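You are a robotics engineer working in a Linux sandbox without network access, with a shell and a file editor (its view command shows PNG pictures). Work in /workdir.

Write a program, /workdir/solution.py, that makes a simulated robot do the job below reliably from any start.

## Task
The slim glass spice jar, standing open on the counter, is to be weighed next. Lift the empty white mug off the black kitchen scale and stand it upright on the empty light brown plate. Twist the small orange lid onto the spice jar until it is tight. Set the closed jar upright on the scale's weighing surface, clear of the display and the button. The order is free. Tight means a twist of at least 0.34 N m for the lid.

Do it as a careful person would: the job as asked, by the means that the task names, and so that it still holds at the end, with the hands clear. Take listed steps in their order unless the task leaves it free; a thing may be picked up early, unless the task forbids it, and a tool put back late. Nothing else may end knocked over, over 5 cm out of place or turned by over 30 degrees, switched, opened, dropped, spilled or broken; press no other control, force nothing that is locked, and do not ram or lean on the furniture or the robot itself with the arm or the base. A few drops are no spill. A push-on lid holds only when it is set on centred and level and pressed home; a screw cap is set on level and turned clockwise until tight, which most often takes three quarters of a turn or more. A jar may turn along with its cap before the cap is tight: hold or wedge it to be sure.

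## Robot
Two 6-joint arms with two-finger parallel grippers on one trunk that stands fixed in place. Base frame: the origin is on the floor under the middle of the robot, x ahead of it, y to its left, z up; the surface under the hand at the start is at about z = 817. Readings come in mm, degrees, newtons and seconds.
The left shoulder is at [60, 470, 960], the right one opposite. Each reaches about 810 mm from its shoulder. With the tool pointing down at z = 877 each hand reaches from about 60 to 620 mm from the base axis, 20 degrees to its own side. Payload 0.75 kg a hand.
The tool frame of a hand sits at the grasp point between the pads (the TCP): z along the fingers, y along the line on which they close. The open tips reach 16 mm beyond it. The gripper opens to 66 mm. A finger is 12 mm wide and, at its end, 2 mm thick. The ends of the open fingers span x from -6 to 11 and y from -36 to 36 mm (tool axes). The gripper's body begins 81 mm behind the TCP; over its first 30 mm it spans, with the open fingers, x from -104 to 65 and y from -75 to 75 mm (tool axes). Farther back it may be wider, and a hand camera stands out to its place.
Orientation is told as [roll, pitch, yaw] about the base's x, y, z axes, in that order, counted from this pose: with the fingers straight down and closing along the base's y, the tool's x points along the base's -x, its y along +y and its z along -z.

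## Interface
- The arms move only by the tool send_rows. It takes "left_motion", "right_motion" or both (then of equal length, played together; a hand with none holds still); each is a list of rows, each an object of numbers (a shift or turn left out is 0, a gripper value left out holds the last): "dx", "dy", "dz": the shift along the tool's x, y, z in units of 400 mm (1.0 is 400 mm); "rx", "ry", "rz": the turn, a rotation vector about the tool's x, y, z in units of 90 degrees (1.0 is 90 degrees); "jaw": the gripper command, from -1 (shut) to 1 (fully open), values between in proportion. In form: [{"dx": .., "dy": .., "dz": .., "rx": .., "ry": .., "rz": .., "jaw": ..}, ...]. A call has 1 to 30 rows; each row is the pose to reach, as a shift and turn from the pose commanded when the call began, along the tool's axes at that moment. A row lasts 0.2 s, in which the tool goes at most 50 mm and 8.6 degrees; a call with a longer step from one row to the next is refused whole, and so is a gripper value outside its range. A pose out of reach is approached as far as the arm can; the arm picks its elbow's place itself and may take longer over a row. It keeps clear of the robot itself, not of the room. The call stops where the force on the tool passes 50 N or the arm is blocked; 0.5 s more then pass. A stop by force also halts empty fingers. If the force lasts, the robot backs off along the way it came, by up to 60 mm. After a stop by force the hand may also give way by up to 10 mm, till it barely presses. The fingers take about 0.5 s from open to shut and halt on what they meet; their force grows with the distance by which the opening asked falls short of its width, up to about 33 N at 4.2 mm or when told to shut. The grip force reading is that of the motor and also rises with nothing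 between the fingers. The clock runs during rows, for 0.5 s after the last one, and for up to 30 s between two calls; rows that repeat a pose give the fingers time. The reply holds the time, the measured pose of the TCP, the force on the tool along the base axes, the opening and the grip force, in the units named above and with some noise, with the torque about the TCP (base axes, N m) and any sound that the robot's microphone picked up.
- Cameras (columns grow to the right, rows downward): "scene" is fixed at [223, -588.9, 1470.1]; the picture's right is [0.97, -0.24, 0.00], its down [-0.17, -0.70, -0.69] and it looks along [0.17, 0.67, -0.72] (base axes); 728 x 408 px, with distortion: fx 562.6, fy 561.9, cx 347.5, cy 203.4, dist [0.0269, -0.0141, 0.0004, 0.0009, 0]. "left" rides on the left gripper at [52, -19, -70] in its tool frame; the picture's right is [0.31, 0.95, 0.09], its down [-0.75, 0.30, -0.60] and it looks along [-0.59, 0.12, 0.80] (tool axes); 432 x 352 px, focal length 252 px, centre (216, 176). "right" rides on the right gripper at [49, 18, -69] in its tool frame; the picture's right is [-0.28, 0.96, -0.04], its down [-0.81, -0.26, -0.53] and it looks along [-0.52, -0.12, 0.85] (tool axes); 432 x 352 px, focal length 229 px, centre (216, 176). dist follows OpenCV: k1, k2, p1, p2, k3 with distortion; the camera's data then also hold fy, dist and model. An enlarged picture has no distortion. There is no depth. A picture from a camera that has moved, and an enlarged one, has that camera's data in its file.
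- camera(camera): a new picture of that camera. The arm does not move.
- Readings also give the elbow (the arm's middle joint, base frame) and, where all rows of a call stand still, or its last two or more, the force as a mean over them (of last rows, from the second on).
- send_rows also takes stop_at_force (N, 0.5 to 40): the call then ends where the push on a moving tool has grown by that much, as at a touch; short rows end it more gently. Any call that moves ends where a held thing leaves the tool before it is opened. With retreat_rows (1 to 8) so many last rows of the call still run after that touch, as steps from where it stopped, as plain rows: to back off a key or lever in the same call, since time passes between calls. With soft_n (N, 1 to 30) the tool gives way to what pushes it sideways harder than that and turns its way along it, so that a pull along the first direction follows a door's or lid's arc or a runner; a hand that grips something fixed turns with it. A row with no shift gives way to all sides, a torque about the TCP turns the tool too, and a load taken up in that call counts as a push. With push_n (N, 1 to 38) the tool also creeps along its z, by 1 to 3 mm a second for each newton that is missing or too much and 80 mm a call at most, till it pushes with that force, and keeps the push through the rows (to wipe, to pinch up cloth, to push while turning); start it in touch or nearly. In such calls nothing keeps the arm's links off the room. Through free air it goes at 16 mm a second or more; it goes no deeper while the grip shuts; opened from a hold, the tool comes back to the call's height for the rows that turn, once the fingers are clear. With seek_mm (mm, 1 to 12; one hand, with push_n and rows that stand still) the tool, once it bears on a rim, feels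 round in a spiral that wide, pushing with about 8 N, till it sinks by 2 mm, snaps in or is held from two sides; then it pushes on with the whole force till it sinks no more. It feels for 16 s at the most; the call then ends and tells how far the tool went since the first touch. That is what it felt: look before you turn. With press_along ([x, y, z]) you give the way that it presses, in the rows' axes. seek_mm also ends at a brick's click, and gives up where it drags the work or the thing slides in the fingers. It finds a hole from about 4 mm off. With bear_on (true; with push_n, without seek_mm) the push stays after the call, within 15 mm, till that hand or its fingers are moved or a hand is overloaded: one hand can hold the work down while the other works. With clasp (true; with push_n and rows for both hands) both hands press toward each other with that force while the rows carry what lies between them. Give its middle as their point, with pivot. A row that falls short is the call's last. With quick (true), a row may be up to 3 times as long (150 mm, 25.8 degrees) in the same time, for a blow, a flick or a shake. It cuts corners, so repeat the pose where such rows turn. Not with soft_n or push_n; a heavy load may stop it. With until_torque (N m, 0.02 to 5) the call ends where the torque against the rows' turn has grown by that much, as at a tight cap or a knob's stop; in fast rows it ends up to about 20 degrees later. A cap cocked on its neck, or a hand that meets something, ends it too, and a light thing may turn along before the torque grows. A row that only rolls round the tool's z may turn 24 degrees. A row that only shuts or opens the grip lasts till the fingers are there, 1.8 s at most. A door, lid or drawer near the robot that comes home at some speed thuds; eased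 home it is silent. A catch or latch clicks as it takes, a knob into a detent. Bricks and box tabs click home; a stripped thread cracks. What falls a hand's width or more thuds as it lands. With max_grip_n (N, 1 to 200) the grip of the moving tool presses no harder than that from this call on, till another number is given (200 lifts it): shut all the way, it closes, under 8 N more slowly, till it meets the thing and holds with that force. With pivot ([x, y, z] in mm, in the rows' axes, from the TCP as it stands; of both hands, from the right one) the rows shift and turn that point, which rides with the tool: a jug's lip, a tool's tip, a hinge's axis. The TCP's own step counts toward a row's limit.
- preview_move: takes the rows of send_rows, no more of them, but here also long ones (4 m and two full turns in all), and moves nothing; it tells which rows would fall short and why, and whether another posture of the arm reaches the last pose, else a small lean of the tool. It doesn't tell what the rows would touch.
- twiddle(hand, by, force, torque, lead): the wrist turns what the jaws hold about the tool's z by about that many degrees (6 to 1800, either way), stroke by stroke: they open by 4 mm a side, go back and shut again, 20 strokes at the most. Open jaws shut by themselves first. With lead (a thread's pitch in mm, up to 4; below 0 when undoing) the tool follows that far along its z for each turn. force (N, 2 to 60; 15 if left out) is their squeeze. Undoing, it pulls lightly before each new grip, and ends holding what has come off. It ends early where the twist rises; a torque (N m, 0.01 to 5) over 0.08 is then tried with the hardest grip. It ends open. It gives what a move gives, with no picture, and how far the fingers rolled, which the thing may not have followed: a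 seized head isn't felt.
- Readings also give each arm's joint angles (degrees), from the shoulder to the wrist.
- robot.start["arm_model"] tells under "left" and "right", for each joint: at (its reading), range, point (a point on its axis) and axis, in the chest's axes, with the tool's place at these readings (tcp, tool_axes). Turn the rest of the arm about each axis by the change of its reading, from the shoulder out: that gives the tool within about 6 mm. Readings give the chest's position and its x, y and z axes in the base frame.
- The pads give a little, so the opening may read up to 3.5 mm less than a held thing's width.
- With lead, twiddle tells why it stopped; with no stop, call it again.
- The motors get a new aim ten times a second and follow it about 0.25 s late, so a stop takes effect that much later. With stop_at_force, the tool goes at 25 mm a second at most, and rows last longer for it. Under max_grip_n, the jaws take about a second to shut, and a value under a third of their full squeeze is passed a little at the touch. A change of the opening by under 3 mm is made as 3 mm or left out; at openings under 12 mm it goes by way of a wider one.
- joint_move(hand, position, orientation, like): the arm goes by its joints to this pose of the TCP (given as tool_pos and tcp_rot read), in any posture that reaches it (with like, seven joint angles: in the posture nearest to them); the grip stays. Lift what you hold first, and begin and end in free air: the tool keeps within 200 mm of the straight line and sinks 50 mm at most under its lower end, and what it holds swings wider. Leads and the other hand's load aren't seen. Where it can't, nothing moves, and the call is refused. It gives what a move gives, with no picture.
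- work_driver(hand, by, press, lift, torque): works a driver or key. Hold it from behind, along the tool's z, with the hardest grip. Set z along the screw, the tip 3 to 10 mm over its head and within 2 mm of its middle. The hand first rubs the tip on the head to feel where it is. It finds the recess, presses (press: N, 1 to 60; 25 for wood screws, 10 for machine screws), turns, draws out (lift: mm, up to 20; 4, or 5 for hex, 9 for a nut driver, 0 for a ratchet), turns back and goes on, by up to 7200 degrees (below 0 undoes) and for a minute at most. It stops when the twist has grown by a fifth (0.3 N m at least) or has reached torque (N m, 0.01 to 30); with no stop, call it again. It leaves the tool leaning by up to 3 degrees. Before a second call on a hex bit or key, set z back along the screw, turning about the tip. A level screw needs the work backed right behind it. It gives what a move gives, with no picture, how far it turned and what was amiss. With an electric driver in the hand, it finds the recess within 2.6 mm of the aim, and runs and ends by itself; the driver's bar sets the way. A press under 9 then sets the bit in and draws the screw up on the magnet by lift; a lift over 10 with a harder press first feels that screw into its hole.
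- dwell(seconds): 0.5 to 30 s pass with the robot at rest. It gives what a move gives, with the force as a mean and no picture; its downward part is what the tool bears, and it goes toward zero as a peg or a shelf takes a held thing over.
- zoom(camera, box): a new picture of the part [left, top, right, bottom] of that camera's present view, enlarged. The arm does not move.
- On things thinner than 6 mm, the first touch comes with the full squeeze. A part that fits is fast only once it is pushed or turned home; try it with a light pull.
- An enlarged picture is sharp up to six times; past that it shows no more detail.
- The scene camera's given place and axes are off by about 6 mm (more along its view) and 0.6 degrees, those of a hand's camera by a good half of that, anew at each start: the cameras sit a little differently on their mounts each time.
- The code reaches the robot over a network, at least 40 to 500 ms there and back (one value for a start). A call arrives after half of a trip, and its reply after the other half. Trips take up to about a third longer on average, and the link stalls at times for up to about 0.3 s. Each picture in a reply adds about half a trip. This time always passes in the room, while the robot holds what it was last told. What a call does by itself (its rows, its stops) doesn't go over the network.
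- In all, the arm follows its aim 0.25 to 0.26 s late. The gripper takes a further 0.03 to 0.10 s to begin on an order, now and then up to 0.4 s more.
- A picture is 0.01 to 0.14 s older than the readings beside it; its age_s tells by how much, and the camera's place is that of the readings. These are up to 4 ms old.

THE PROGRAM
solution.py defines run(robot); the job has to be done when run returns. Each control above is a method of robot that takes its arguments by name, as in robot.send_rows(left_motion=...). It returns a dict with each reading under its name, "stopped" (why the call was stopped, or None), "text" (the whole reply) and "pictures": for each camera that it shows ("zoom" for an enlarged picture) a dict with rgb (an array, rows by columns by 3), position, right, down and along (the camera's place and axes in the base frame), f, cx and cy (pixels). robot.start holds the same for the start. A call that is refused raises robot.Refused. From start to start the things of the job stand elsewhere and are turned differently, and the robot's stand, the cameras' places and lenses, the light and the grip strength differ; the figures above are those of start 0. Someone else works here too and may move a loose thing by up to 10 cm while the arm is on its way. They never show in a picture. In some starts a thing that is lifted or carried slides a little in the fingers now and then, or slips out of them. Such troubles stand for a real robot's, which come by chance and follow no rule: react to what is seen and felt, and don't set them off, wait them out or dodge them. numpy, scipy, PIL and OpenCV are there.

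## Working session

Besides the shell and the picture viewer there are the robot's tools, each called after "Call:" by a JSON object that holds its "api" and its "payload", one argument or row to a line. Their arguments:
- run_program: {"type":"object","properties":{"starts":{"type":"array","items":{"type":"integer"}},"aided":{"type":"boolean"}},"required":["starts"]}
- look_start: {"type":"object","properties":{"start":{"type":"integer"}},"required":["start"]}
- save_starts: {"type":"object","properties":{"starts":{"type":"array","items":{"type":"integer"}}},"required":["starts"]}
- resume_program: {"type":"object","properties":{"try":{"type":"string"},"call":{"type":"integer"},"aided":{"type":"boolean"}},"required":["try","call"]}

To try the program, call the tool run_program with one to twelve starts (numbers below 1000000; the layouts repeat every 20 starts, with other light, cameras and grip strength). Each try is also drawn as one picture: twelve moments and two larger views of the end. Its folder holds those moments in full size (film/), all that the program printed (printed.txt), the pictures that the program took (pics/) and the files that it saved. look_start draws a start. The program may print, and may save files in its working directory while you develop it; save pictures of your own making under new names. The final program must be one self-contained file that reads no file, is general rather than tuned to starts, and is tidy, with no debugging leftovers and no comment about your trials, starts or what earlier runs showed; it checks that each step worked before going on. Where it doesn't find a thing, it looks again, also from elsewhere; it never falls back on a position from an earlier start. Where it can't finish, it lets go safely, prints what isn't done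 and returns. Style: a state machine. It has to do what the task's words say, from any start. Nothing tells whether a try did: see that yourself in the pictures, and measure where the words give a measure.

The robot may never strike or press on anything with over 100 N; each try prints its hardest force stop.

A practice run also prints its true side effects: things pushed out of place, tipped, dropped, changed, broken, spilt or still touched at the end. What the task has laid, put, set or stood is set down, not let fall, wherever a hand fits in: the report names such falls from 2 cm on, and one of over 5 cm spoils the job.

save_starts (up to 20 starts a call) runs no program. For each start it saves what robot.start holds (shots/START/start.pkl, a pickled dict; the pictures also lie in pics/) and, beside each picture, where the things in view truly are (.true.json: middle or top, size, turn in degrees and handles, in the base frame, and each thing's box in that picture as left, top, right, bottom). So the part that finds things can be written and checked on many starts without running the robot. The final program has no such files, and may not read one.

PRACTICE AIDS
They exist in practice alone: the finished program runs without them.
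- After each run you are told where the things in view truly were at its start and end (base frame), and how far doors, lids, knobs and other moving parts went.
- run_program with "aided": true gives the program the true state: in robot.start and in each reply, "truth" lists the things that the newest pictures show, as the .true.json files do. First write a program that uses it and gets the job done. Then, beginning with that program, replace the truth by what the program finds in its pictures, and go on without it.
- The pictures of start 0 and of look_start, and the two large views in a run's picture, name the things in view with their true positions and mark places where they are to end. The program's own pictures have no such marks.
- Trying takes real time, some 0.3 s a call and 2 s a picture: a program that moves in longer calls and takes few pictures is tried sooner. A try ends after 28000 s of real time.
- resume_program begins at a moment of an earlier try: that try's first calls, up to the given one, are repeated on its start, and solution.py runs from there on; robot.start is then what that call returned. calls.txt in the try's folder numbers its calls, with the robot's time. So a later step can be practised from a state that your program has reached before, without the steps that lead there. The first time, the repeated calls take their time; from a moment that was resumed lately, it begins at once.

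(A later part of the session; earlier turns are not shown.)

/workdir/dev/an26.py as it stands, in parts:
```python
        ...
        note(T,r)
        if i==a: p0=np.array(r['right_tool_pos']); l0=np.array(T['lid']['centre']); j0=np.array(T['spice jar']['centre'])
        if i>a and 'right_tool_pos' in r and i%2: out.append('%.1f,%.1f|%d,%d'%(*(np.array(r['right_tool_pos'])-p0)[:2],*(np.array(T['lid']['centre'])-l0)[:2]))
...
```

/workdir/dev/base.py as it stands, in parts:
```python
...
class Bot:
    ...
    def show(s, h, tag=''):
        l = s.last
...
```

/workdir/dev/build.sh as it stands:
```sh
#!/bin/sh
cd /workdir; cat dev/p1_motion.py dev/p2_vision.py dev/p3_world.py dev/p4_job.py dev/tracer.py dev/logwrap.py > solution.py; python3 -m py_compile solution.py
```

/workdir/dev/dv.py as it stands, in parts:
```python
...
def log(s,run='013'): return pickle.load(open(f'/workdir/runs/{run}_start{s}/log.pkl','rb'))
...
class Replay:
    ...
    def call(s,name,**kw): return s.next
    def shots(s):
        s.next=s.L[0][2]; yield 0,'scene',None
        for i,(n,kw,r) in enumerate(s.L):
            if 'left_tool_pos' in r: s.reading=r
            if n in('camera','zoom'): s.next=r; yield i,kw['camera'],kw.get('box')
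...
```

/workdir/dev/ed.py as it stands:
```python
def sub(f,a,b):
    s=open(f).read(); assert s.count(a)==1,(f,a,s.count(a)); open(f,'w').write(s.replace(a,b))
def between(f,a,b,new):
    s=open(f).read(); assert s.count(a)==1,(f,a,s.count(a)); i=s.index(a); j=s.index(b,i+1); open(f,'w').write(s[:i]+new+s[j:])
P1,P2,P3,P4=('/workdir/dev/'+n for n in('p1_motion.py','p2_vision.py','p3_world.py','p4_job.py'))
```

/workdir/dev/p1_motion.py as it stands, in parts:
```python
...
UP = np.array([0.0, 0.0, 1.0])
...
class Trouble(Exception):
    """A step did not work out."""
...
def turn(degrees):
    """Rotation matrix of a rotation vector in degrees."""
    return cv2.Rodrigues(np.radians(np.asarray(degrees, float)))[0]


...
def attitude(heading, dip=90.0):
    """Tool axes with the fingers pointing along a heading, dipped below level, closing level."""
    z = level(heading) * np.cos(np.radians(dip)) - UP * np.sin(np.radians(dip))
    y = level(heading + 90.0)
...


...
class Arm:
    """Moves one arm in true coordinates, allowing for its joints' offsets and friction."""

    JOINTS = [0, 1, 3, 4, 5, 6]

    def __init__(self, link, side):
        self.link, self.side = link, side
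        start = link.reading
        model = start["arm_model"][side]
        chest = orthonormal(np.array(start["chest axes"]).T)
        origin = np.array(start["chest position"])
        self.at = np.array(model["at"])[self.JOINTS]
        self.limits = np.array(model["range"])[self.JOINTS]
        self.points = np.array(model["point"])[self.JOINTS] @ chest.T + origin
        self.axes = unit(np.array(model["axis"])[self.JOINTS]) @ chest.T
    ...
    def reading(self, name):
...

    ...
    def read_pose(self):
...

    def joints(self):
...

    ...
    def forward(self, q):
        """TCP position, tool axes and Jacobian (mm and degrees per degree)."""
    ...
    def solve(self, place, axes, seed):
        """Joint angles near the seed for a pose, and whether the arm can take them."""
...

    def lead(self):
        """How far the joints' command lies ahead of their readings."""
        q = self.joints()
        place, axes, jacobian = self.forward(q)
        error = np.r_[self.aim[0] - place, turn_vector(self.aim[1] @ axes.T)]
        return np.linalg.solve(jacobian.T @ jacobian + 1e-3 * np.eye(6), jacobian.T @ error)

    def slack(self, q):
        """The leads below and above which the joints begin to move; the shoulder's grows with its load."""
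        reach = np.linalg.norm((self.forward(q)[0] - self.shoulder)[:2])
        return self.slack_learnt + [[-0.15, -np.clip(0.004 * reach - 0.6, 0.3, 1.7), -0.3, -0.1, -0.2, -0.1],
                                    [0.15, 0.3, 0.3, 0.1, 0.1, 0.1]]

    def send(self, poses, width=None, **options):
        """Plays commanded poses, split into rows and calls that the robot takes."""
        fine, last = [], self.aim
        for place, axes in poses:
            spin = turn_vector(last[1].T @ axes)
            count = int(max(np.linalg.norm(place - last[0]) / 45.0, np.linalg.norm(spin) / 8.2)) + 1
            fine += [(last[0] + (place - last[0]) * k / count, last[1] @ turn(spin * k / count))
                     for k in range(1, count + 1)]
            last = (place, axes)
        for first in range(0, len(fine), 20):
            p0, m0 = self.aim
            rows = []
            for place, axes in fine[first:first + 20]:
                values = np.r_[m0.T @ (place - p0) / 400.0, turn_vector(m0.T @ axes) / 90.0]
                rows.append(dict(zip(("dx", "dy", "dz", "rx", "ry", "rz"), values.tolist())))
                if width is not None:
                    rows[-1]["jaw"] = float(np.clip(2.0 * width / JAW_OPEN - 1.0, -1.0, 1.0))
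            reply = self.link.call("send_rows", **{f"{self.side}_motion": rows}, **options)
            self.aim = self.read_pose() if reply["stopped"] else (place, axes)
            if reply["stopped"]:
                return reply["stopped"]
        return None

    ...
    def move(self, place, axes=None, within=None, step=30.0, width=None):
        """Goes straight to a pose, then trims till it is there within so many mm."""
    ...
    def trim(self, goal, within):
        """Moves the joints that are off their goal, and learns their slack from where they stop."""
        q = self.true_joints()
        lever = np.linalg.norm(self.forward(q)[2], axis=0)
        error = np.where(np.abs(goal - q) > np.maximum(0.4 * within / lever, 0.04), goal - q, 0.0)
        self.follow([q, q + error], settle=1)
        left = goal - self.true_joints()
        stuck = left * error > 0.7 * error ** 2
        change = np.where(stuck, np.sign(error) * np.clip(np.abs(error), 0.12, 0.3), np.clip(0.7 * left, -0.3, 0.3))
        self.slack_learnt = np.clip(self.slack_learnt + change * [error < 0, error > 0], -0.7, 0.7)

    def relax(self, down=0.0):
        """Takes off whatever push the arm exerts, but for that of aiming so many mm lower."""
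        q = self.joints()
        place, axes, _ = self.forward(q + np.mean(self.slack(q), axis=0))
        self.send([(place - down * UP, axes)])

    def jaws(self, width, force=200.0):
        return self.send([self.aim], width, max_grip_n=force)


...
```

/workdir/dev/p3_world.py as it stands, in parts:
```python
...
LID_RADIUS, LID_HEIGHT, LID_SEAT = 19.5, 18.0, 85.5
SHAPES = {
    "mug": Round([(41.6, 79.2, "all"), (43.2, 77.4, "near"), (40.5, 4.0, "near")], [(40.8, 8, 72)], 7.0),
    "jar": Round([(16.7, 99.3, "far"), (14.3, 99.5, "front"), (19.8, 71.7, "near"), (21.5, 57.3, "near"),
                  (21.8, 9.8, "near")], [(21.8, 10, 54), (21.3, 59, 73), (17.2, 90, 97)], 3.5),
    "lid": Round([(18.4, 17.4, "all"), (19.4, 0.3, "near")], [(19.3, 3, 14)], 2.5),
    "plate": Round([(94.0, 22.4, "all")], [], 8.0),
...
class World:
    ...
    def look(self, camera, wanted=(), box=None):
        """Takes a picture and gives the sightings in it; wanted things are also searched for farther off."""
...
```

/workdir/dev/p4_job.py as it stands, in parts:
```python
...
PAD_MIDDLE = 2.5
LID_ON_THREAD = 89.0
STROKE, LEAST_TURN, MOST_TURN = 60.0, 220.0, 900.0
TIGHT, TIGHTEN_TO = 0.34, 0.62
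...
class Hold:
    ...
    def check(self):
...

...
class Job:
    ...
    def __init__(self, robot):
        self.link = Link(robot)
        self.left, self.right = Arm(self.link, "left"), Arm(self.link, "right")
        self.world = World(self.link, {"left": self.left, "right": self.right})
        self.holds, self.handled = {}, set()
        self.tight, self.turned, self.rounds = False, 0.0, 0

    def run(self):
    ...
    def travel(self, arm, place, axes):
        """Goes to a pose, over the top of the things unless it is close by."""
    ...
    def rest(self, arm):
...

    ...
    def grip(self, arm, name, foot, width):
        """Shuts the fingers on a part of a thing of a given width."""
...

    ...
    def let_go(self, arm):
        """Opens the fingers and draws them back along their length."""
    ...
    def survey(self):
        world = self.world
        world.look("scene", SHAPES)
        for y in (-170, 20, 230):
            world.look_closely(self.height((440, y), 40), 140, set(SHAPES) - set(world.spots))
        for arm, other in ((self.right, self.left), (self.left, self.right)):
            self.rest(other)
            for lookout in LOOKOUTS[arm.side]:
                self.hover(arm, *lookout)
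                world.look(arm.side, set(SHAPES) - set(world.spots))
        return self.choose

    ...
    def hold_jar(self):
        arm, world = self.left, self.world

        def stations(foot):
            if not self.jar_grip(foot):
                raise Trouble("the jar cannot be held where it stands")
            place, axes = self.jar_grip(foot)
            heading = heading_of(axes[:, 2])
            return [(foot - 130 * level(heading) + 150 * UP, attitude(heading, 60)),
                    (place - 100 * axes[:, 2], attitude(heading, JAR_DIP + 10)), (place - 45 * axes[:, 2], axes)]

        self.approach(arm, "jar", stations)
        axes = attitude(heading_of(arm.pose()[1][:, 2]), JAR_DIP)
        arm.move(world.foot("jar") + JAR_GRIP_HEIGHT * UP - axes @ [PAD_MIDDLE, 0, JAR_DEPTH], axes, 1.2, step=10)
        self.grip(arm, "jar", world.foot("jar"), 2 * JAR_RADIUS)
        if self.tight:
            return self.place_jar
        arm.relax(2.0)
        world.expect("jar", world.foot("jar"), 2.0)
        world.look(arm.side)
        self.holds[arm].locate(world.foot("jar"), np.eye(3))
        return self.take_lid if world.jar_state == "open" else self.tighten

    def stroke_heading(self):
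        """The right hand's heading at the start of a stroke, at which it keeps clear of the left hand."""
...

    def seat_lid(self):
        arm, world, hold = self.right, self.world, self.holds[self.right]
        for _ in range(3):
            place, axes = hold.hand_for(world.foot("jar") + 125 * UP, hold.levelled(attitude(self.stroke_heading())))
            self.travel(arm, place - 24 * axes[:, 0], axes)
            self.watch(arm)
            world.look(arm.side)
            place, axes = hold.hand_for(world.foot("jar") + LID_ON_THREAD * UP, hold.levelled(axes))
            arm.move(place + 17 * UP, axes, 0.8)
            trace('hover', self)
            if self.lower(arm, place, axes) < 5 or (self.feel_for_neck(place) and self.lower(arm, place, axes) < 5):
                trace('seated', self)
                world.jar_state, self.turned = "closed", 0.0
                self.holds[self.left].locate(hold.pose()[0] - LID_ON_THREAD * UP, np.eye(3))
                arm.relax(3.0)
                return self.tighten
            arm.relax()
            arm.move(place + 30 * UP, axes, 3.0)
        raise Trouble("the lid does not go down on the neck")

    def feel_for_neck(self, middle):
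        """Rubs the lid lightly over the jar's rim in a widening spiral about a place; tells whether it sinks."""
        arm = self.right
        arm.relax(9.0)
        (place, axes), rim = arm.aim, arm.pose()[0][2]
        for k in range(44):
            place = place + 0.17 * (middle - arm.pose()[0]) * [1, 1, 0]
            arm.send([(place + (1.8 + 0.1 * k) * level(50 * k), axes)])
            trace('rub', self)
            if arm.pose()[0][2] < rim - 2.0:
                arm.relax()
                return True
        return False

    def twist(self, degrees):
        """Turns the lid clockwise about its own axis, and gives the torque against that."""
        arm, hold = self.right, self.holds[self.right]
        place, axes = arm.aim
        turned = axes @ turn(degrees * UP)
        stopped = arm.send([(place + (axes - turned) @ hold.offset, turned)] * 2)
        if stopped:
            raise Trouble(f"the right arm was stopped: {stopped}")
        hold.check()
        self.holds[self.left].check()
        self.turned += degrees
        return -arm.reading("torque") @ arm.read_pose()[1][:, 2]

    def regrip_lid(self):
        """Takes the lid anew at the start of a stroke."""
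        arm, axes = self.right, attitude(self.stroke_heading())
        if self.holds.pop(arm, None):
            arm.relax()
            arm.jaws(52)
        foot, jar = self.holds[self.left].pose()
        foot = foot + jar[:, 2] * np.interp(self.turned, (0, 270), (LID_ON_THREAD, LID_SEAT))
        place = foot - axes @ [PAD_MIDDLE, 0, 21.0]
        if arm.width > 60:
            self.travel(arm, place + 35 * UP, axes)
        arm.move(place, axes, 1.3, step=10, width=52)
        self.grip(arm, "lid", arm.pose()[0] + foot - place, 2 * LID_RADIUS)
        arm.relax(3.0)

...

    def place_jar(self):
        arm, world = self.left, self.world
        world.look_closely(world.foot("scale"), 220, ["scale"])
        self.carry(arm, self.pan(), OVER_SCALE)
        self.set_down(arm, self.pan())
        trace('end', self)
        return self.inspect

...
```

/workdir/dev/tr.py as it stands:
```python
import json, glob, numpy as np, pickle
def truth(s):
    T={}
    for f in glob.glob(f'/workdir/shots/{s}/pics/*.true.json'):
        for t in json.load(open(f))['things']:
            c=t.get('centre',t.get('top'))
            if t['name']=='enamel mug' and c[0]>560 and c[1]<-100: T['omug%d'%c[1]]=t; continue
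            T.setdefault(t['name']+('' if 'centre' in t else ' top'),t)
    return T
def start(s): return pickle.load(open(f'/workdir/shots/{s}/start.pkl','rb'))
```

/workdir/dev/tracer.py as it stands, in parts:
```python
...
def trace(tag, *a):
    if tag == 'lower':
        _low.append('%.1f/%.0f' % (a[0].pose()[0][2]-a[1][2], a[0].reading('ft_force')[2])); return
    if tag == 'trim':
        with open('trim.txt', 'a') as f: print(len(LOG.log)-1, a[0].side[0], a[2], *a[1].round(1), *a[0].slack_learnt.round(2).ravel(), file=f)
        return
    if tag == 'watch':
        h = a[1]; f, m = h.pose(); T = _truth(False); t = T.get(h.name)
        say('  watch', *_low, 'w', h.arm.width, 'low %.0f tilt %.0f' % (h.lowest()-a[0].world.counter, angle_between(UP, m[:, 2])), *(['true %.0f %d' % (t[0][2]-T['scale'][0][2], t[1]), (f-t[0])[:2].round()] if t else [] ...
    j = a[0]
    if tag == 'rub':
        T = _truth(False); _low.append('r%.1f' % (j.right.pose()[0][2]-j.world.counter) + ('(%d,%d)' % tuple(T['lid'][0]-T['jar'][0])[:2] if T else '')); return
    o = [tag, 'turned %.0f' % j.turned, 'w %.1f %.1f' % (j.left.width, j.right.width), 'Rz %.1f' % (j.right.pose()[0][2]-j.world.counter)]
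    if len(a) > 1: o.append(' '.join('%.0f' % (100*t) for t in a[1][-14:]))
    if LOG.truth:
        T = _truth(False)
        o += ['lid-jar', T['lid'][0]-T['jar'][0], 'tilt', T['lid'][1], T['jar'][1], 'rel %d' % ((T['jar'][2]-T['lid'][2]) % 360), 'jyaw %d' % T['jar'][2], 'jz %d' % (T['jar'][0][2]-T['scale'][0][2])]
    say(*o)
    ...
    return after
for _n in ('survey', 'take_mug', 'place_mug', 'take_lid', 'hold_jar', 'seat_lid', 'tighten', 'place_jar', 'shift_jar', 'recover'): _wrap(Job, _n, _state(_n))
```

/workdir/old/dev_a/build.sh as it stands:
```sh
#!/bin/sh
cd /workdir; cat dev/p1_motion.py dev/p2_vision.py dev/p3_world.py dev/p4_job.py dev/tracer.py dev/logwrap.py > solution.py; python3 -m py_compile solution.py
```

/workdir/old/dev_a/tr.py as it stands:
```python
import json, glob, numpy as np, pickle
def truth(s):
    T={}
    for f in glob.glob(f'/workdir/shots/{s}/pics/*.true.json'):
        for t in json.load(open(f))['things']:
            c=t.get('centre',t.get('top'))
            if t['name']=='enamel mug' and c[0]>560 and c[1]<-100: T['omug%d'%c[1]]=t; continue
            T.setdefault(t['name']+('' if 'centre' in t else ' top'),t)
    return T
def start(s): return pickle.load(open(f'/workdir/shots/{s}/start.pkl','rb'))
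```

```bash
cd /workdir/dev; python3 - <<'EOF'
from dv import *
print([(s,start(s)['left_tool_pos'],start(s)['right_tool_pos']) for s in range(40) if abs(start(s)['left_tool_pos'][1]-130)>150 or abs(start(s)['right_tool_pos'][1]+160)>150])
A=np.array([start(s)['left_tool_pos']+start(s)['right_tool_pos'] for s in range(40)]); print(A.min(0),A.max(0))
from ed import *
sub(P1,'''    def lead(self):''','''    def anchor(self):
        """Commands the present pose outright, so that the pose from which rows count is known exactly."""
        pose = self.read_pose()
        with suppress(Trouble):
            self.link.call("joint_move", hand=self.side, position=self.reading("tool_pos").tolist(),
                           orientation=self.reading("tcp_rot").tolist(), like=self.reading("joint angles").tolist())
            self.aim = pose

    def lead(self):''')
sub(P1,'np.clip(np.abs(error), 0.12, 0.3)','np.clip(np.abs(error), 0.12, 0.5)')
sub(P1,'[error < 0, error > 0], -0.7, 0.7)','[error < 0, error > 0], -1.6, 1.6)')
sub(P4,'''        world.look("scene", SHAPES)
''','''        self.left.anchor()
        self.right.anchor()
        world.look("scene", SHAPES)
''')
EOF
sh build.sh
```

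```text
[(15, [361.1, 674.8, 1045.8], [314.3, -163.5, 1112.1])]
[ 268.8   14.8 1013.8  267.3 -287.3 1015.9] [ 369.5  674.8 1101.7  393.7  -82.2 1163.3]
```

Call:
{"api": "run_program", "payload": {
  "starts": [51,56,42],
  "aided": true
}}

```text
start 51: the program ran to its end; ended at 301 s after 253 calls; force stops 0; side effects: none; picture: runs/019_start51/film.png
truly, at the start (base frame, mm): enamel mug middle [475.0, -1.0, 886.0], turned 88.0 degrees; plate top [524.0, 223.0, 837.0], turned 93.0 degrees; spice jar middle [365.0, -150.0, 878.0], turned 104.0 degrees; kitchen scale tare button middle [369.0, -68.0, 847.0], slid to -0.0 (shut 0.0, open 2.0); kitchen scale middle [456.0, -16.0, 837.0], turned -92.0 degrees; lid middle [552.0, -210.0, 837.0], turned 62.0 degrees; tea towel middle [25.0, 768.0, 957.0], its own corners [[171.0, 779.0, 839.0], [-113.0, 785.0, 844.0], [-110.0, 759.0, 846.0], [165.0, 751.0, 850.0]], 7% lying open; slice of bread middle [715.0, 696.0, 844.0]; side plate middle [712.0, 693.0, 838.0], turned -92.0 degrees; enamel mug middle [664.0, -246.0, 868.0], turned 148.0 degrees; measuring jug middle [696.0, 465.0, 901.0], turned -119.0 degrees
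truly, at the end (base frame, mm): enamel mug middle [531.0, 239.0, 877.0], turned 87.0 degrees; plate top [525.0, 223.0, 837.0], turned 92.0 degrees; spice jar middle [477.0, -19.0, 896.0], turned 102.0 degrees; kitchen scale pan top [474.0, -16.0, 846.0], turned -92.0 degrees; dish brush middle [381.0, -622.0, 848.0], turned 100.0 degrees; plate middle [525.0, 223.0, 840.0], turned 92.0 degrees; kitchen scale tare button middle [369.0, -68.0, 847.0], slid to -0.0 (shut 0.0, open 2.0); lid middle [477.0, -19.0, 941.0], turned 166.0 degrees; kitchen scale middle [456.0, -16.0, 837.0], turned -92.0 degrees
truly, parts that move: kitchen scale tare button slides from 0 (shut) to 2 (open) mm: -0 at the start, -0 to -0 on the way, -0 at the end; toaster browning dial turns from 0 (shut) to 250 (open) degrees: 100 at the start, 100 to 100 on the way, 100 at the end; toaster cancel button slides from 0 (shut) to 2 (open) mm: -0 at the start, -0 to -0 on the way, -0 at the end; utensil drawer slides from 0 (shut) to 380 (open) mm: 0 at the start, 0 to 0 on the way, 0 at the end; toaster lever slides from 0 (shut) to 76 (open) mm: -0 at the start, -0 to -0 on the way, -0 at the end; kettle switch turns from 0 (shut) to 14 (open) degrees: 0 at the start, 0 to 0 on the way, 0 at the end; timer dial turns from 0 (shut) to 355 (open) degrees: 0 at the start, 0 to 0 on the way, 0 at the end; right hob knob turns from 0 (shut) to 175 (open) degrees: 0 at the start, 0 to 0 on the way, 0 at the end
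The job is done.

start 56: the program ran to its end; ended at 478 s after 362 calls; force stops 0; side effects: none; picture: runs/019_start56/film.png
truly, at the start (base frame, mm): enamel mug middle [448.0, -2.0, 878.0], turned 85.0 degrees; plate top [422.0, 193.0, 829.0], turned -76.0 degrees; spice jar middle [347.0, -152.0, 870.0], turned 86.0 degrees; kitchen scale tare button middle [338.0, -63.0, 839.0], slid to -0.0 (shut 0.0, open 2.0); kitchen scale middle [429.0, -16.0, 829.0], turned -95.0 degrees; plate middle [422.0, 193.0, 832.0], turned -76.0 degrees; lid middle [499.0, -267.0, 829.0], turned 64.0 degrees; teaspoon middle [622.0, -124.0, 827.0], turned 93.0 degrees; enamel mug middle [607.0, -289.0, 860.0], turned 146.0 degrees
truly, at the end (base frame, mm): enamel mug middle [431.0, 205.0, 869.0], turned 83.0 degrees; plate top [422.0, 193.0, 829.0], turned -76.0 degrees; spice jar middle [448.0, -18.0, 888.0], turned 7.0 degrees; kitchen scale pan top [447.0, -17.0, 838.0], turned -95.0 degrees; plate middle [422.0, 193.0, 832.0], turned -76.0 degrees; kitchen scale tare button middle [338.0, -63.0, 839.0], slid to -0.0 (shut 0.0, open 2.0); lid middle [448.0, -18.0, 933.0], turned 88.0 degrees; enamel mug middle [603.0, -414.0, 860.0], turned -144.0 degrees; enamel mug middle [607.0, -289.0, 860.0], turned 146.0 degrees; measuring jug middle [628.0, 441.0, 893.0], turned -41.0 degrees; kitchen scale middle [429.0, -16.0, 829.0], turned -95.0 degrees
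truly, parts that move: kitchen scale tare button slides from 0 (shut) to 2 (open) mm: -0 at the start, -0 to -0 on the way, -0 at the end; toaster browning dial turns from 0 (shut) to 250 (open) degrees: 100 at the start, 100 to 100 on the way, 100 at the end; toaster cancel button slides from 0 (shut) to 2 (open) mm: -0 at the start, -0 to -0 on the way, -0 at the end; toaster lever slides from 0 (shut) to 76 (open) mm: -0 at the start, -0 to -0 on the way, -0 at the end; utensil drawer slides from 0 (shut) to 380 (open) mm: 0 at the start, 0 to 0 on the way, 0 at the end; kettle switch turns from 0 (shut) to 14 (open) degrees: 0 at the start, 0 to 0 on the way, 0 at the end; timer dial turns from 0 (shut) to 355 (open) degrees: 0 at the start, 0 to 0 on the way, 0 at the end
tighten: the fingers missed the lid
The job is done.

start 42: the program ran to its end; ended at 332 s after 222 calls; force stops 0; side effects: none; picture: runs/019_start42/film.png
truly, at the start (base frame, mm): enamel mug middle [431.0, 98.0, 883.0], turned 100.0 degrees; plate top [450.0, 285.0, 833.0], turned -108.0 degrees; spice jar middle [332.0, -99.0, 875.0], turned 40.0 degrees; kitchen scale middle [415.0, 80.0, 834.0], turned -80.0 degrees; kitchen scale tare button middle [340.0, 11.0, 844.0], slid to -0.0 (shut 0.0, open 2.0); plate middle [450.0, 285.0, 836.0], turned -108.0 degrees; lid middle [423.0, -79.0, 834.0], turned 126.0 degrees; teaspoon middle [572.0, -43.0, 832.0], turned 46.0 degrees; toaster cancel button middle [701.0, 61.0, 863.0], slid to -0.0 (shut 0.0, open 2.0); toaster browning dial middle [705.0, 1.0, 863.0], turned to 100.0 degrees (shut 0.0, open 250.0); enamel mug middle [634.0, -139.0, 865.0], turned 157.0 degrees
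truly, at the end (base frame, mm): enamel mug middle [446.0, 295.0, 873.0], turned 109.0 degrees; spice jar middle [435.0, 80.0, 893.0], turned 40.0 degrees; kitchen scale pan top [433.0, 83.0, 843.0], turned -80.0 degrees; plate middle [452.0, 284.0, 836.0], turned -108.0 degrees; dish brush middle [421.0, -558.0, 844.0], turned 108.0 degrees; lid middle [435.0, 80.0, 937.0], turned -128.0 degrees; kitchen scale middle [415.0, 80.0, 834.0], turned -80.0 degrees; kitchen scale tare button middle [340.0, 11.0, 844.0], slid to -0.0 (shut 0.0, open 2.0); measuring jug middle [566.0, 573.0, 897.0], turned -86.0 degrees; enamel mug middle [654.0, -262.0, 865.0], turned -133.0 degrees
truly, parts that move: kitchen scale tare button slides from 0 (shut) to 2 (open) mm: -0 at the start, -0 to -0 on the way, -0 at the end; toaster cancel button slides from 0 (shut) to 2 (open) mm: -0 at the start, -0 to -0 on the way, -0 at the end; toaster browning dial turns from 0 (shut) to 250 (open) degrees: 100 at the start, 100 to 100 on the way, 100 at the end; utensil drawer slides from 0 (shut) to 380 (open) mm: 0 at the start, 0 to 0 on the way, 0 at the end; kettle switch turns from 0 (shut) to 14 (open) degrees: 0 at the start, 0 to 0 on the way, 0 at the end; toaster lever slides from 0 (shut) to 76 (open) mm: -0 at the start, -0 to -0 on the way, -0 at the end; timer dial turns from 0 (shut) to 355 (open) degrees: 0 at the start, 0 to 0 on the way, 0 at the end; right hob knob turns from 0 (shut) to 175 (open) degrees: 0 at the start, 0 to 0 on the way, 0 at the end
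The job is done.
```

```bash
cd /workdir/dev; cat > an27.py <<'EOF'
# leads against the way each joint last moved, with the commanded pose anchored by joint_move
from dv import *
np.set_printoptions(precision=2)
for d in sys.argv[1:]:
    L=pickle.load(open(f'/workdir/runs/{d}/log.pkl','rb')); R=Replay(L); A={k:Arm(R,k) for k in('left','right')}; Q={k:A[k].joints() for k in A}; D={k:[] for k in A}
    for i,(n,kw,r) in enumerate(L):
        if n=='joint_move': h=kw['hand']; print(d,h,np.array(r[h+'_tool_pos'])-kw['position'],np.array(r[h+'_tcp_rot'])-kw['orientation'],kw['orientation'],r['t'])
        if n!='send_rows': continue
        sd='left' if 'left_motion' in kw else 'right'; a=A[sd]; R.reading=r; p0,m0=a.aim
        row=kw[sd+'_motion'][-1]; a.aim=(p0+m0@[row[k]*400 for k in('dx','dy','dz')],m0@turn([row[k]*90 for k in('rx','ry','rz')]))
        q=a.joints(); dq=q-Q[sd]; Q[sd]=q
        if a.width>50 or a.width<35: D[sd].append((dq,a.lead()))
    for sd in D:
        X=np.array(D[sd]); 
        for sg in(-1,1): print('  ',sd[0],sg,*['%5.2f±%.2f'%(np.median(v),1.48*np.median(abs(v-np.median(v)))) for j in range(6) for v in [X[sg*X[:,0,j]>.15,1,j]]])
EOF
python3 an27.py 019_start51 019_start56 019_start42; cd ..; for s in 51 56 42; do echo "--- $s trims: $(wc -l < runs/019_start$s/trim.txt)"; done;  awk '$1>85' runs/019_start56/show.txt | grep -v 'watch jar' | cut -c1-160
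```

```text
019_start51 left [ 0.   0.1 -0.3] [0. 0. 0.] [-1.1, 1.8, 0.0] 0.9
019_start51 right [-0.1 -0.2 -0.6] [-0.1  0.1  0. ] [-0.3, 0.2, 0.1] 1.7
   l -1 -0.15±0.08 -2.97±0.55 -0.61±0.33 -0.08±0.22 -0.19±0.36 -0.14±0.47
   l 1  0.16±0.06 -0.31±0.21  0.11±0.36 -0.02±0.20  0.20±0.48  0.12±0.26
   r -1 -0.02±0.07 -2.35±0.70 -0.63±0.17 -0.05±0.13  0.01±0.28 -0.14±0.34
   r 1  0.15±0.01 -0.22±0.11  0.09±0.31 -0.08±0.10  0.39±0.32  0.12±0.38
019_start56 left [-0.3 -0.4 -3.9] [0.5 0.3 0. ] [0.7, 0.4, -0.1] 1.0
019_start56 right [ 0.   0.  -0.1] [0. 0. 0.] [-0.4, 0.3, 0.0] 1.9
   l -1 -0.14±0.14 -2.97±0.53 -0.52±0.35 -0.28±0.39 -0.31±0.38 -0.12±0.30
   l 1  0.11±0.13 -0.35±0.22  0.34±0.25 -0.04±0.19  0.22±0.34  0.14±0.27
   r -1 -0.26±0.26 -2.40±0.60 -0.34±0.77  0.18±0.14 -0.24±0.40 -0.45±0.26
   r 1 -0.01±0.13 -0.14±0.23  0.60±0.51  0.11±0.03 -0.00±0.35 -0.16±0.34
019_start42 left [ 0.1  0.  -1.1] [0.2 0.1 0. ] [0.7, 0.4, 0.0] 1.1
019_start42 right [ 0.2  0.3 -1.3] [-0.1  0.1  0. ] [-0.6, 0.2, 0.0] 2.2
   l -1 -0.19±0.13 -2.42±0.36 -1.01±0.31  0.02±0.35 -0.20±0.34 -0.19±0.35
   l 1  0.28±0.22 -0.32±0.09  0.04±0.32  0.01±0.21  0.22±0.33  0.12±0.55
   r -1 -0.16±0.10 -2.49±0.60 -0.47±0.33 -0.00±0.10 -0.27±0.33 -0.36±0.22
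   r 1  0.07±0.13 -0.24±0.36  0.06±0.43 -0.06±0.05  0.09±0.30 -0.07±0.34
--- 51 trims: 62
--- 56 trims: 82
--- 42 trims: 68
94   grip left 42.1 31.9
96   look left jar45
96 == hold_jar t133 m[-2.3  5.5 -1.1] j[-0.1  2.5 -1.6] l[-0.4  3.3 -0.6]
99   look right lid84 jar65
103   look right lid78
107   grip right 37.8 32.2
107 == take_lid t150 m[-1.6  5.7 -0.7] j[-0.1  2.6 -1.2]
110   watch lid q94 sh67 w 37.8 low 124 tilt 2 true 125 0 [1. 2.]
111   look right jar44
115 hover turned 0 w 42.1 37.6 Rz 126.9 lid-jar [  1.   0. 105.] tilt 2 1 rel 7 jyaw 86 jz 1
118   lower 10.00956257488815 11.3/8 10.5/3 10.0/15
135   lower -0.765023584073333 r119.2(3,0) r119.2(3,0) r119.1(3,1) r119.3(2,0) r119.0(2,0) r119.0(1,0) r119.0(1,0) r119.0(1,0) r119.0(1,0) r119.0(1,0) r116.9(-1
135 seated turned 0 w 42.1 37.6 Rz 109.0 lid-jar [ 1.  1. 88.] tilt 4 1 rel 9 jyaw 87 jz 0
136 == seat_lid t180 m[-2.1  6.  -0.3] j[-1.3  1.7  0.2]
141 stroke turned 60 w 42.1 37.6 Rz 108.3 12 12 5 5 11 lid-jar [ 1.  1. 88.] tilt 2 1 rel 68 jyaw 87 jz 0
145   grip right 37.8 31.8
151 stroke turned 120 w 42.1 37.8 Rz 109.3 6 6 5 6 11 lid-jar [ 1.  1. 88.] tilt 1 1 rel 127 jyaw 87 jz 0
158   grip right 38.2 31.8
164 stroke turned 180 w 42.1 38.2 Rz 108.7 11 11 7 12 6 lid-jar [ 1.  0. 87.] tilt 1 1 rel 186 jyaw 87 jz 0
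168   grip right 38.2 31.4
176 stroke turned 240 w 42.1 38.2 Rz 108.6 5 10 11 12 10 lid-jar [ 1.  0. 86.] tilt 1 1 rel 244 jyaw 87 jz 1
180   grip right 37.3 31.8
218 stroke turned 301 w 40.0 37.3 Rz 104.2 49 53 54 43 18 lid-jar [ 1.  0. 86.] tilt 1 1 rel 279 jyaw 61 jz 0
222   grip right 37.4 31.9
269 stroke turned 362 w 36.4 36.7 Rz 106.4 44 55 55 65 47 lid-jar [ 1. -2. 86.] tilt 3 3 rel 278 jyaw 13 jz 0
279   grip right 27.7 31.9
287 == recover t374 m[-2.1  6.  -0.3] j[ 29.4 -17.8   0.2]
292   look scene mug68 plate73 scale74
293   look scene scale64 jar74
295   look left scale71 jar66
297   look left scale66 jar50
299   look left scale59 jar48
306   grip left 41.0 32.0
308   look left jar46
308 == hold_jar t406 m[-1.3  5.5 -0.9] j[-1.   3.4 -0.4]
316   grip right 38.2 31.8
322 tight turned 371 w 41.0 37.8 Rz 107.3 10 67 71 73 69 76 lid-jar [ 0.  0. 86.] tilt 0 0 rel 279 jyaw 7 jz 0
329 == tighten t440 m[-1.3  5.5 -0.9] j[-1.   2.4 -0.4]
330   look scene mug80 plate70 scale71 jar71
354   lower -0.2701333509145343 11.0/4 7.2/4 2.1/5 -0.3/6 -0.3/8 -0.3/6
358 end turned 371 w 66.1 65.9 Rz 216.7 lid-jar [ 0.  0. 86.] tilt 0 0 rel 279 jyaw 7 jz 18
358 == place_jar t473 m[-1.5  5.4 -0.9] j[ 0.   3.7 -0.4]
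362   look scene mug67 plate73 scale75 jar69
```

```bash
cd /workdir/dev; cat > an28.py <<'EOF'
from dv import *
for d in sys.argv[1:]:
    L=pickle.load(open(d+'/log.pkl','rb')); o=[]; 
    for i,(n,kw,r) in enumerate(L):
        m=kw.get('right_motion')
        if m and len(m)==2 and m[0]==m[1] and m[0]['rz']>.01 and abs(m[0]['rx'])<1e-6:
            o.append((r['right_torque'][2],r['left_grip_width'],m[0]['rz']*90))
    A=np.array(o); k=np.argmax(A[:,0]>.25); print(d[-11:],'free %.2f max-before %.2f at %d:'%(np.median(A[:k,0]),A[:k-3,0].max(),A[:k+1,2].sum()),*['%d'%(100*t) for t in A[k:k+40,0]],'| w',A[0,1],A[k:k+40:6,1])
EOF
python3 an28.py ../runs/018_start{43,49,50,53,54,55,56,57,59} ../runs/019_start* 2>&1 || bash -c 'python3 an28.py ../runs/018_start{43,49,50,53,54,55,56,57,59} ../runs/019_start*'
cat > an29.py <<'EOF'
from dv import *
np.set_printoptions(precision=4); X=[]
for d in sys.argv[1:]:
    L=pickle.load(open(d+'/log.pkl','rb')); R=Replay(L); A={k:Arm(R,k) for k in('left','right')}; Q={k:A[k].joints() for k in A}
    for i,(n,kw,r) in enumerate(L):
        if n!='send_rows': continue
        sd='left' if 'left_motion' in kw else 'right'; a=A[sd]; R.reading=r; p0,m0=a.aim
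        rows=kw[sd+'_motion']; row=rows[-1]; a.aim=(p0+m0@[row[k]*400 for k in('dx','dy','dz')],m0@turn([row[k]*90 for k in('rx','ry','rz')]))
        q=a.joints(); dq=q-Q[sd]; Q[sd]=q
        if len(rows)>1 and rows[-1]==rows[-2] and abs(row['rx'])>1e-6: X.append((dq,a.lead(),-a.forward(q)[2][2]))
X=np.array(X)
for j in range(6):
    for sg in(-1,1):
        m=sg*X[:,0,j]>.15; x,y=X[m,2,j],X[m,1,j]; w=np.ones(len(x)); B=np.c_[np.ones(len(x)),x]
        for _ in range(9): c=np.linalg.solve(B.T@(B*w[:,None])+np.diag([0,.3]),B.T@(w*y)); e=y-B@c; w=1/(1+(e/.3)**2)
        print(j,sg,m.sum(),c,'lever %.1f..%.1f'%tuple(np.percentile(x,[5,95])),'res %.2f'%(1.48*np.median(abs(e))))
EOF
python3 an29.py ../runs/019_start*
```

```text
Traceback (most recent call last):
  File "/workdir/dev/an28.py", line 8, in <module>
    A=np.array(o); k=np.argmax(A[:,0]>.25); print(d[-11:],'free %.2f max-before %.2f at %d:'%(np.median(A[:k,0]),A[:k-3,0].max(),A[:k+1,2].sum()),*['%d'%(100*t) for t in A[k:k+40,0]],'| w',A[0,1],A[k:k+40:6,1])
                               ~^^^^^
IndexError: too many indices for array: array is 1-dimensional, but 2 were indexed
0 -1 67 [-0.1505  0.    ] lever 0.0..0.0 res 0.09
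0 1 13 [0.1173 0.    ] lever 0.0..0.0 res 0.13
1 -1 60 [-0.4512 -0.2615] lever 7.6..11.4 res 0.25
1 1 35 [ 0.649  -0.1015] lever 7.5..11.3 res 0.20
2 -1 24 [-1.8975  0.2088] lever 4.9..6.8 res 0.30
2 1 72 [-0.5208  0.1145] lever 4.9..7.1 res 0.26
3 -1 42 [ 0.0038 -0.2441] lever -0.1..1.8 res 0.33
3 1 44 [ 0.0006 -0.1868] lever -0.4..1.8 res 0.17
4 -1 79 [-0.2065 -0.161 ] lever -2.6..1.5 res 0.24
4 1 16 [ 0.0421 -0.1663] lever -2.0..1.5 res 0.14
5 -1 55 [-0.2508  0.0009] lever -0.0..0.0 res 0.30
5 1 36 [0.1692 0.0011] lever 0.0..0.0 res 0.34Traceback (most recent call last):
  File "/workdir/dev/an28.py", line 8, in <module>
    A=np.array(o); k=np.argmax(A[:,0]>.25); print(d[-11:],'free %.2f max-before %.2f at %d:'%(np.median(A[:k,0]),A[:k-3,0].max(),A[:k+1,2].sum()),*['%d'%(100*t) for t in A[k:k+40,0]],'| w',A[0,1],A[k:k+40:6,1])
                               ~^^^^^
IndexError: too many indices for array: array is 1-dimensional, but 2 were indexed
```

```bash
cd /workdir/dev; sed -i "s/m\[0\]==m\[1\] and m\[0\]\['rz'\]>.01 and abs(m\[0\]\['rx'\])<1e-6/m[0]['rz']>.01 and abs(m[0]['rx'])+abs(m[0]['ry'])<1e-5 and 'jaw' not in m[0]/; s/len(m)==2/len(m)>=2/; s/m\[0\]\['rz'\]\*90/m[-1]['rz']*90/" an28.py; python3 an28.py ../runs/018_start4* ../runs/018_start5[03-9] ../runs/019_start*
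```

```text
018_start43 free 0.03 max-before 0.10 at 276: 55 78 | w 41.3 [41.1]
018_start49 free 0.10 max-before 0.14 at 269: 28 27 31 28 30 33 42 63 71 66 67 61 59 51 48 66 75 | w 40.9 [40.9 40.9 40.9]
018_start50 free 0.06 max-before 0.15 at 331: 27 20 17 59 62 49 37 35 43 60 64 76 | w 42.2 [42.2 41.2]
018_start53 free 0.04 max-before 0.10 at 276: 56 75 | w 42.1 [42.1]
018_start54 free 0.08 max-before 0.16 at 276: 44 75 97 | w 41.9 [41.9]
018_start55 free 0.06 max-before 0.13 at 264: 27 15 19 23 21 12 54 91 | w 42.1 [41.8 41.8]
018_start56 free 0.11 max-before 0.17 at 256: 28 25 28 25 34 31 28 38 41 40 34 42 42 43 43 42 43 71 64 56 62 52 42 44 40 39 28 25 26 48 56 67 73 81 | w 42.1 [42.1 42.1 42.1 42.1 41.9 41. ]
018_start57 free 0.03 max-before 0.08 at 276: 93 | w 42.0 [42.2]
018_start59 free 0.08 max-before 0.15 at 277: 53 82 | w 41.3 [41.3]
019_start42 free 0.04 max-before 0.13 at 289: 51 73 | w 40.8 [40.8]
019_start51 free 0.07 max-before 0.17 at 313: 37 76 | w 41.1 [41.]
019_start56 free 0.11 max-before 0.14 at 260: 28 26 33 32 37 36 40 37 37 42 41 40 44 43 55 57 46 15 28 31 39 40 44 45 49 48 46 54 49 54 54 43 18 32 32 40 39 38 59 35 | w 42.1 [42.1 42.1 42.1 41.  40.9 40.9 39.4]
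```

```bash
cd /workdir/dev && python3 - <<'EOF'
from ed import *
between(P1,'    def slack(self, q):','    def send(','''    def slack(self, q):
        """The leads below and above which the joints begin to move; they shift with the joints' load."""
        return self.slack_learnt + self.SLACK + self.SLACK_BY_LOAD * self.forward(q)[2][2]

''')
sub(P1,'''    JOINTS = [0, 1, 3, 4, 5, 6]
''','''    JOINTS = [0, 1, 3, 4, 5, 6]
    SLACK = np.array([[-0.15, -0.3, -0.55, -0.1, -0.2, -0.12], [0.15, 0.6, 0.15, 0.1, 0.08, 0.12]])
    SLACK_BY_LOAD = np.array([[0.0, 0.25, 0.0, 0.2, 0.16, 0.0], [0.0, 0.1, 0.0, 0.2, 0.16, 0.0]])
''')
between(P1,'    def relax(self','    def jaws(','''    def relax(self, sink=None):
        """Takes off whatever push the arm exerts; with `sink`, the hand would go so many mm down if it were free."""
        q = self.joints()
        low, high = self.slack(q)
        lead = (low + high) / 2
        if sink is not None:
            lead[1] = high[1] - sink / self.forward(q)[2][2, 1]
        self.send([self.forward(q + lead)[:2]])

''')
sub(P4,'''        arm.relax(2.0)
        world.expect''','''        arm.relax(0.0)
        world.expect''')
sub(P4,'''                arm.relax(3.0)
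                return self.tighten''','''                arm.relax(0.0)
                return self.tighten''')
sub(P4,'arm.relax(9.0)','arm.relax(6.0)')
sub(P4,'''                world.jar_state, self.turned = "closed", 0.0
''','''                world.jar_state, self.turned, self.firm_strokes = "closed", 0.0, 0
''')
between(P4,'    def regrip_lid(self):','    def place_jar(','''    def stroke(self):
        """Turns the lid on, slowly and not far once it gets stiff, and gives the highest twist beyond the wrist's friction."""
        end, twists = self.turned + STROKE, [0.0]
        while self.turned < end and twists[-1] < TIGHTEN_TO and sum(twist > 0.15 for twist in twists) < 8:
            step = 1.2 if twists[-1] > 0.1 else 4.0 if self.turned > LEAST_TURN or self.firm_strokes else 12.0
            self.torques.append(self.twist(step))
            twists.append(self.torques[-1] - min(np.median(self.torques), 0.12))
        return max(twists)

    def regrip_lid(self, heading):
        """Takes the lid anew, with the hand turned to a heading."""
        arm, axes = self.right, attitude(heading)
        if self.holds.pop(arm, None):
            arm.relax()
            arm.jaws(52)
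        foot, jar = self.holds[self.left].pose()
        foot = foot + jar[:, 2] * np.interp(self.turned, (0, 270), (LID_ON_THREAD, LID_SEAT))
        place = foot - axes @ [PAD_MIDDLE, 0, 21.0]
        if arm.width > 60:
            self.travel(arm, place + 35 * UP, axes)
        arm.move(place, axes, 1.3, step=10, width=52)
        self.grip(arm, "lid", arm.pose()[0] + foot - place, 2 * LID_RADIUS)
        arm.relax(0.0)

    def tighten(self):
        """One stroke. The lid is tight once it has borne a high twist, or the twist asked for in three strokes running."""
        arm = self.right
        if self.turned > MOST_TURN:
            raise Trouble("the lid does not get tight")
        if self.turned or arm not in self.holds or arm.pose()[1][2, 2] > -0.999:
            self.regrip_lid(self.stroke_heading())
        twist = self.stroke()
        self.firm_strokes = self.firm_strokes + 1 if twist > TIGHT else 0
        bound = twist >= TIGHTEN_TO or self.firm_strokes >= 3
        self.tight = bound and (self.turned > LEAST_TURN or (self.backed_off and self.firm_strokes > 1))
        trace('tight' if self.tight else 'stroke', self, self.torques)
        if self.left.width < self.holds[self.left].width - 1.5:
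            return self.recover
        if not self.tight:
            return self.back_off_lid if bound and self.firm_strokes > 1 else self.tighten
        self.left.relax()
        self.let_go(arm)
        self.rest(arm)
        return self.place_jar

    def back_off_lid(self):
        """Undoes a lid that has bound too early, so that it finds the start of the thread anew."""
        self.backed_off, self.firm_strokes = True, 0
        while self.turned > -10:
            self.regrip_lid(self.stroke_heading() - STROKE)
            for _ in range(5):
                self.twist(-STROKE / 5)
        return self.tighten

''')
sub(P4,'''        self.holds[self.left].check()
        self.turned += degrees
''','''        self.turned += degrees
        if self.left.width < self.holds[self.left].width - 3.0:
            raise Trouble("the jar works its way out of the fingers")
''')
sub(P4,'''        self.tight, self.turned, self.rounds = False, 0.0, 0
''','''        self.turned, self.torques, self.firm_strokes = 0.0, [0.1], 0
        self.tight = self.backed_off = False
        self.rounds = 0
''')
sub('/workdir/dev/tracer.py',"'seat_lid', 'tighten', ","'seat_lid', 'back_off_lid', ")
sub('/workdir/dev/tracer.py',"a[1][-14:]","a[1][-(14 if j.turned>230 else 5):]")
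EOF
sh build.sh; cat > brief.sh <<'EOF'
#!/bin/sh
# brief.sh RUN : seating and tightening in short
cd /workdir/runs; for d in $1_start*; do echo "--- $d trims $(wc -l < $d/trim.txt) hovers $(grep -c hover $d/show.txt) rubs $(grep -o ' r1[0-9][0-9]\.' $d/show.txt | wc -l) none $(grep -c NONE $d/show.txt)"; grep -E 'hover|seated|tight t' $d/show.txt | sed 's/turned 0 w [0-9. ]*//; s/lid-jar//; s/  */ /g' | cut -c1-150; done
EOF
```

```text
(no output)
```

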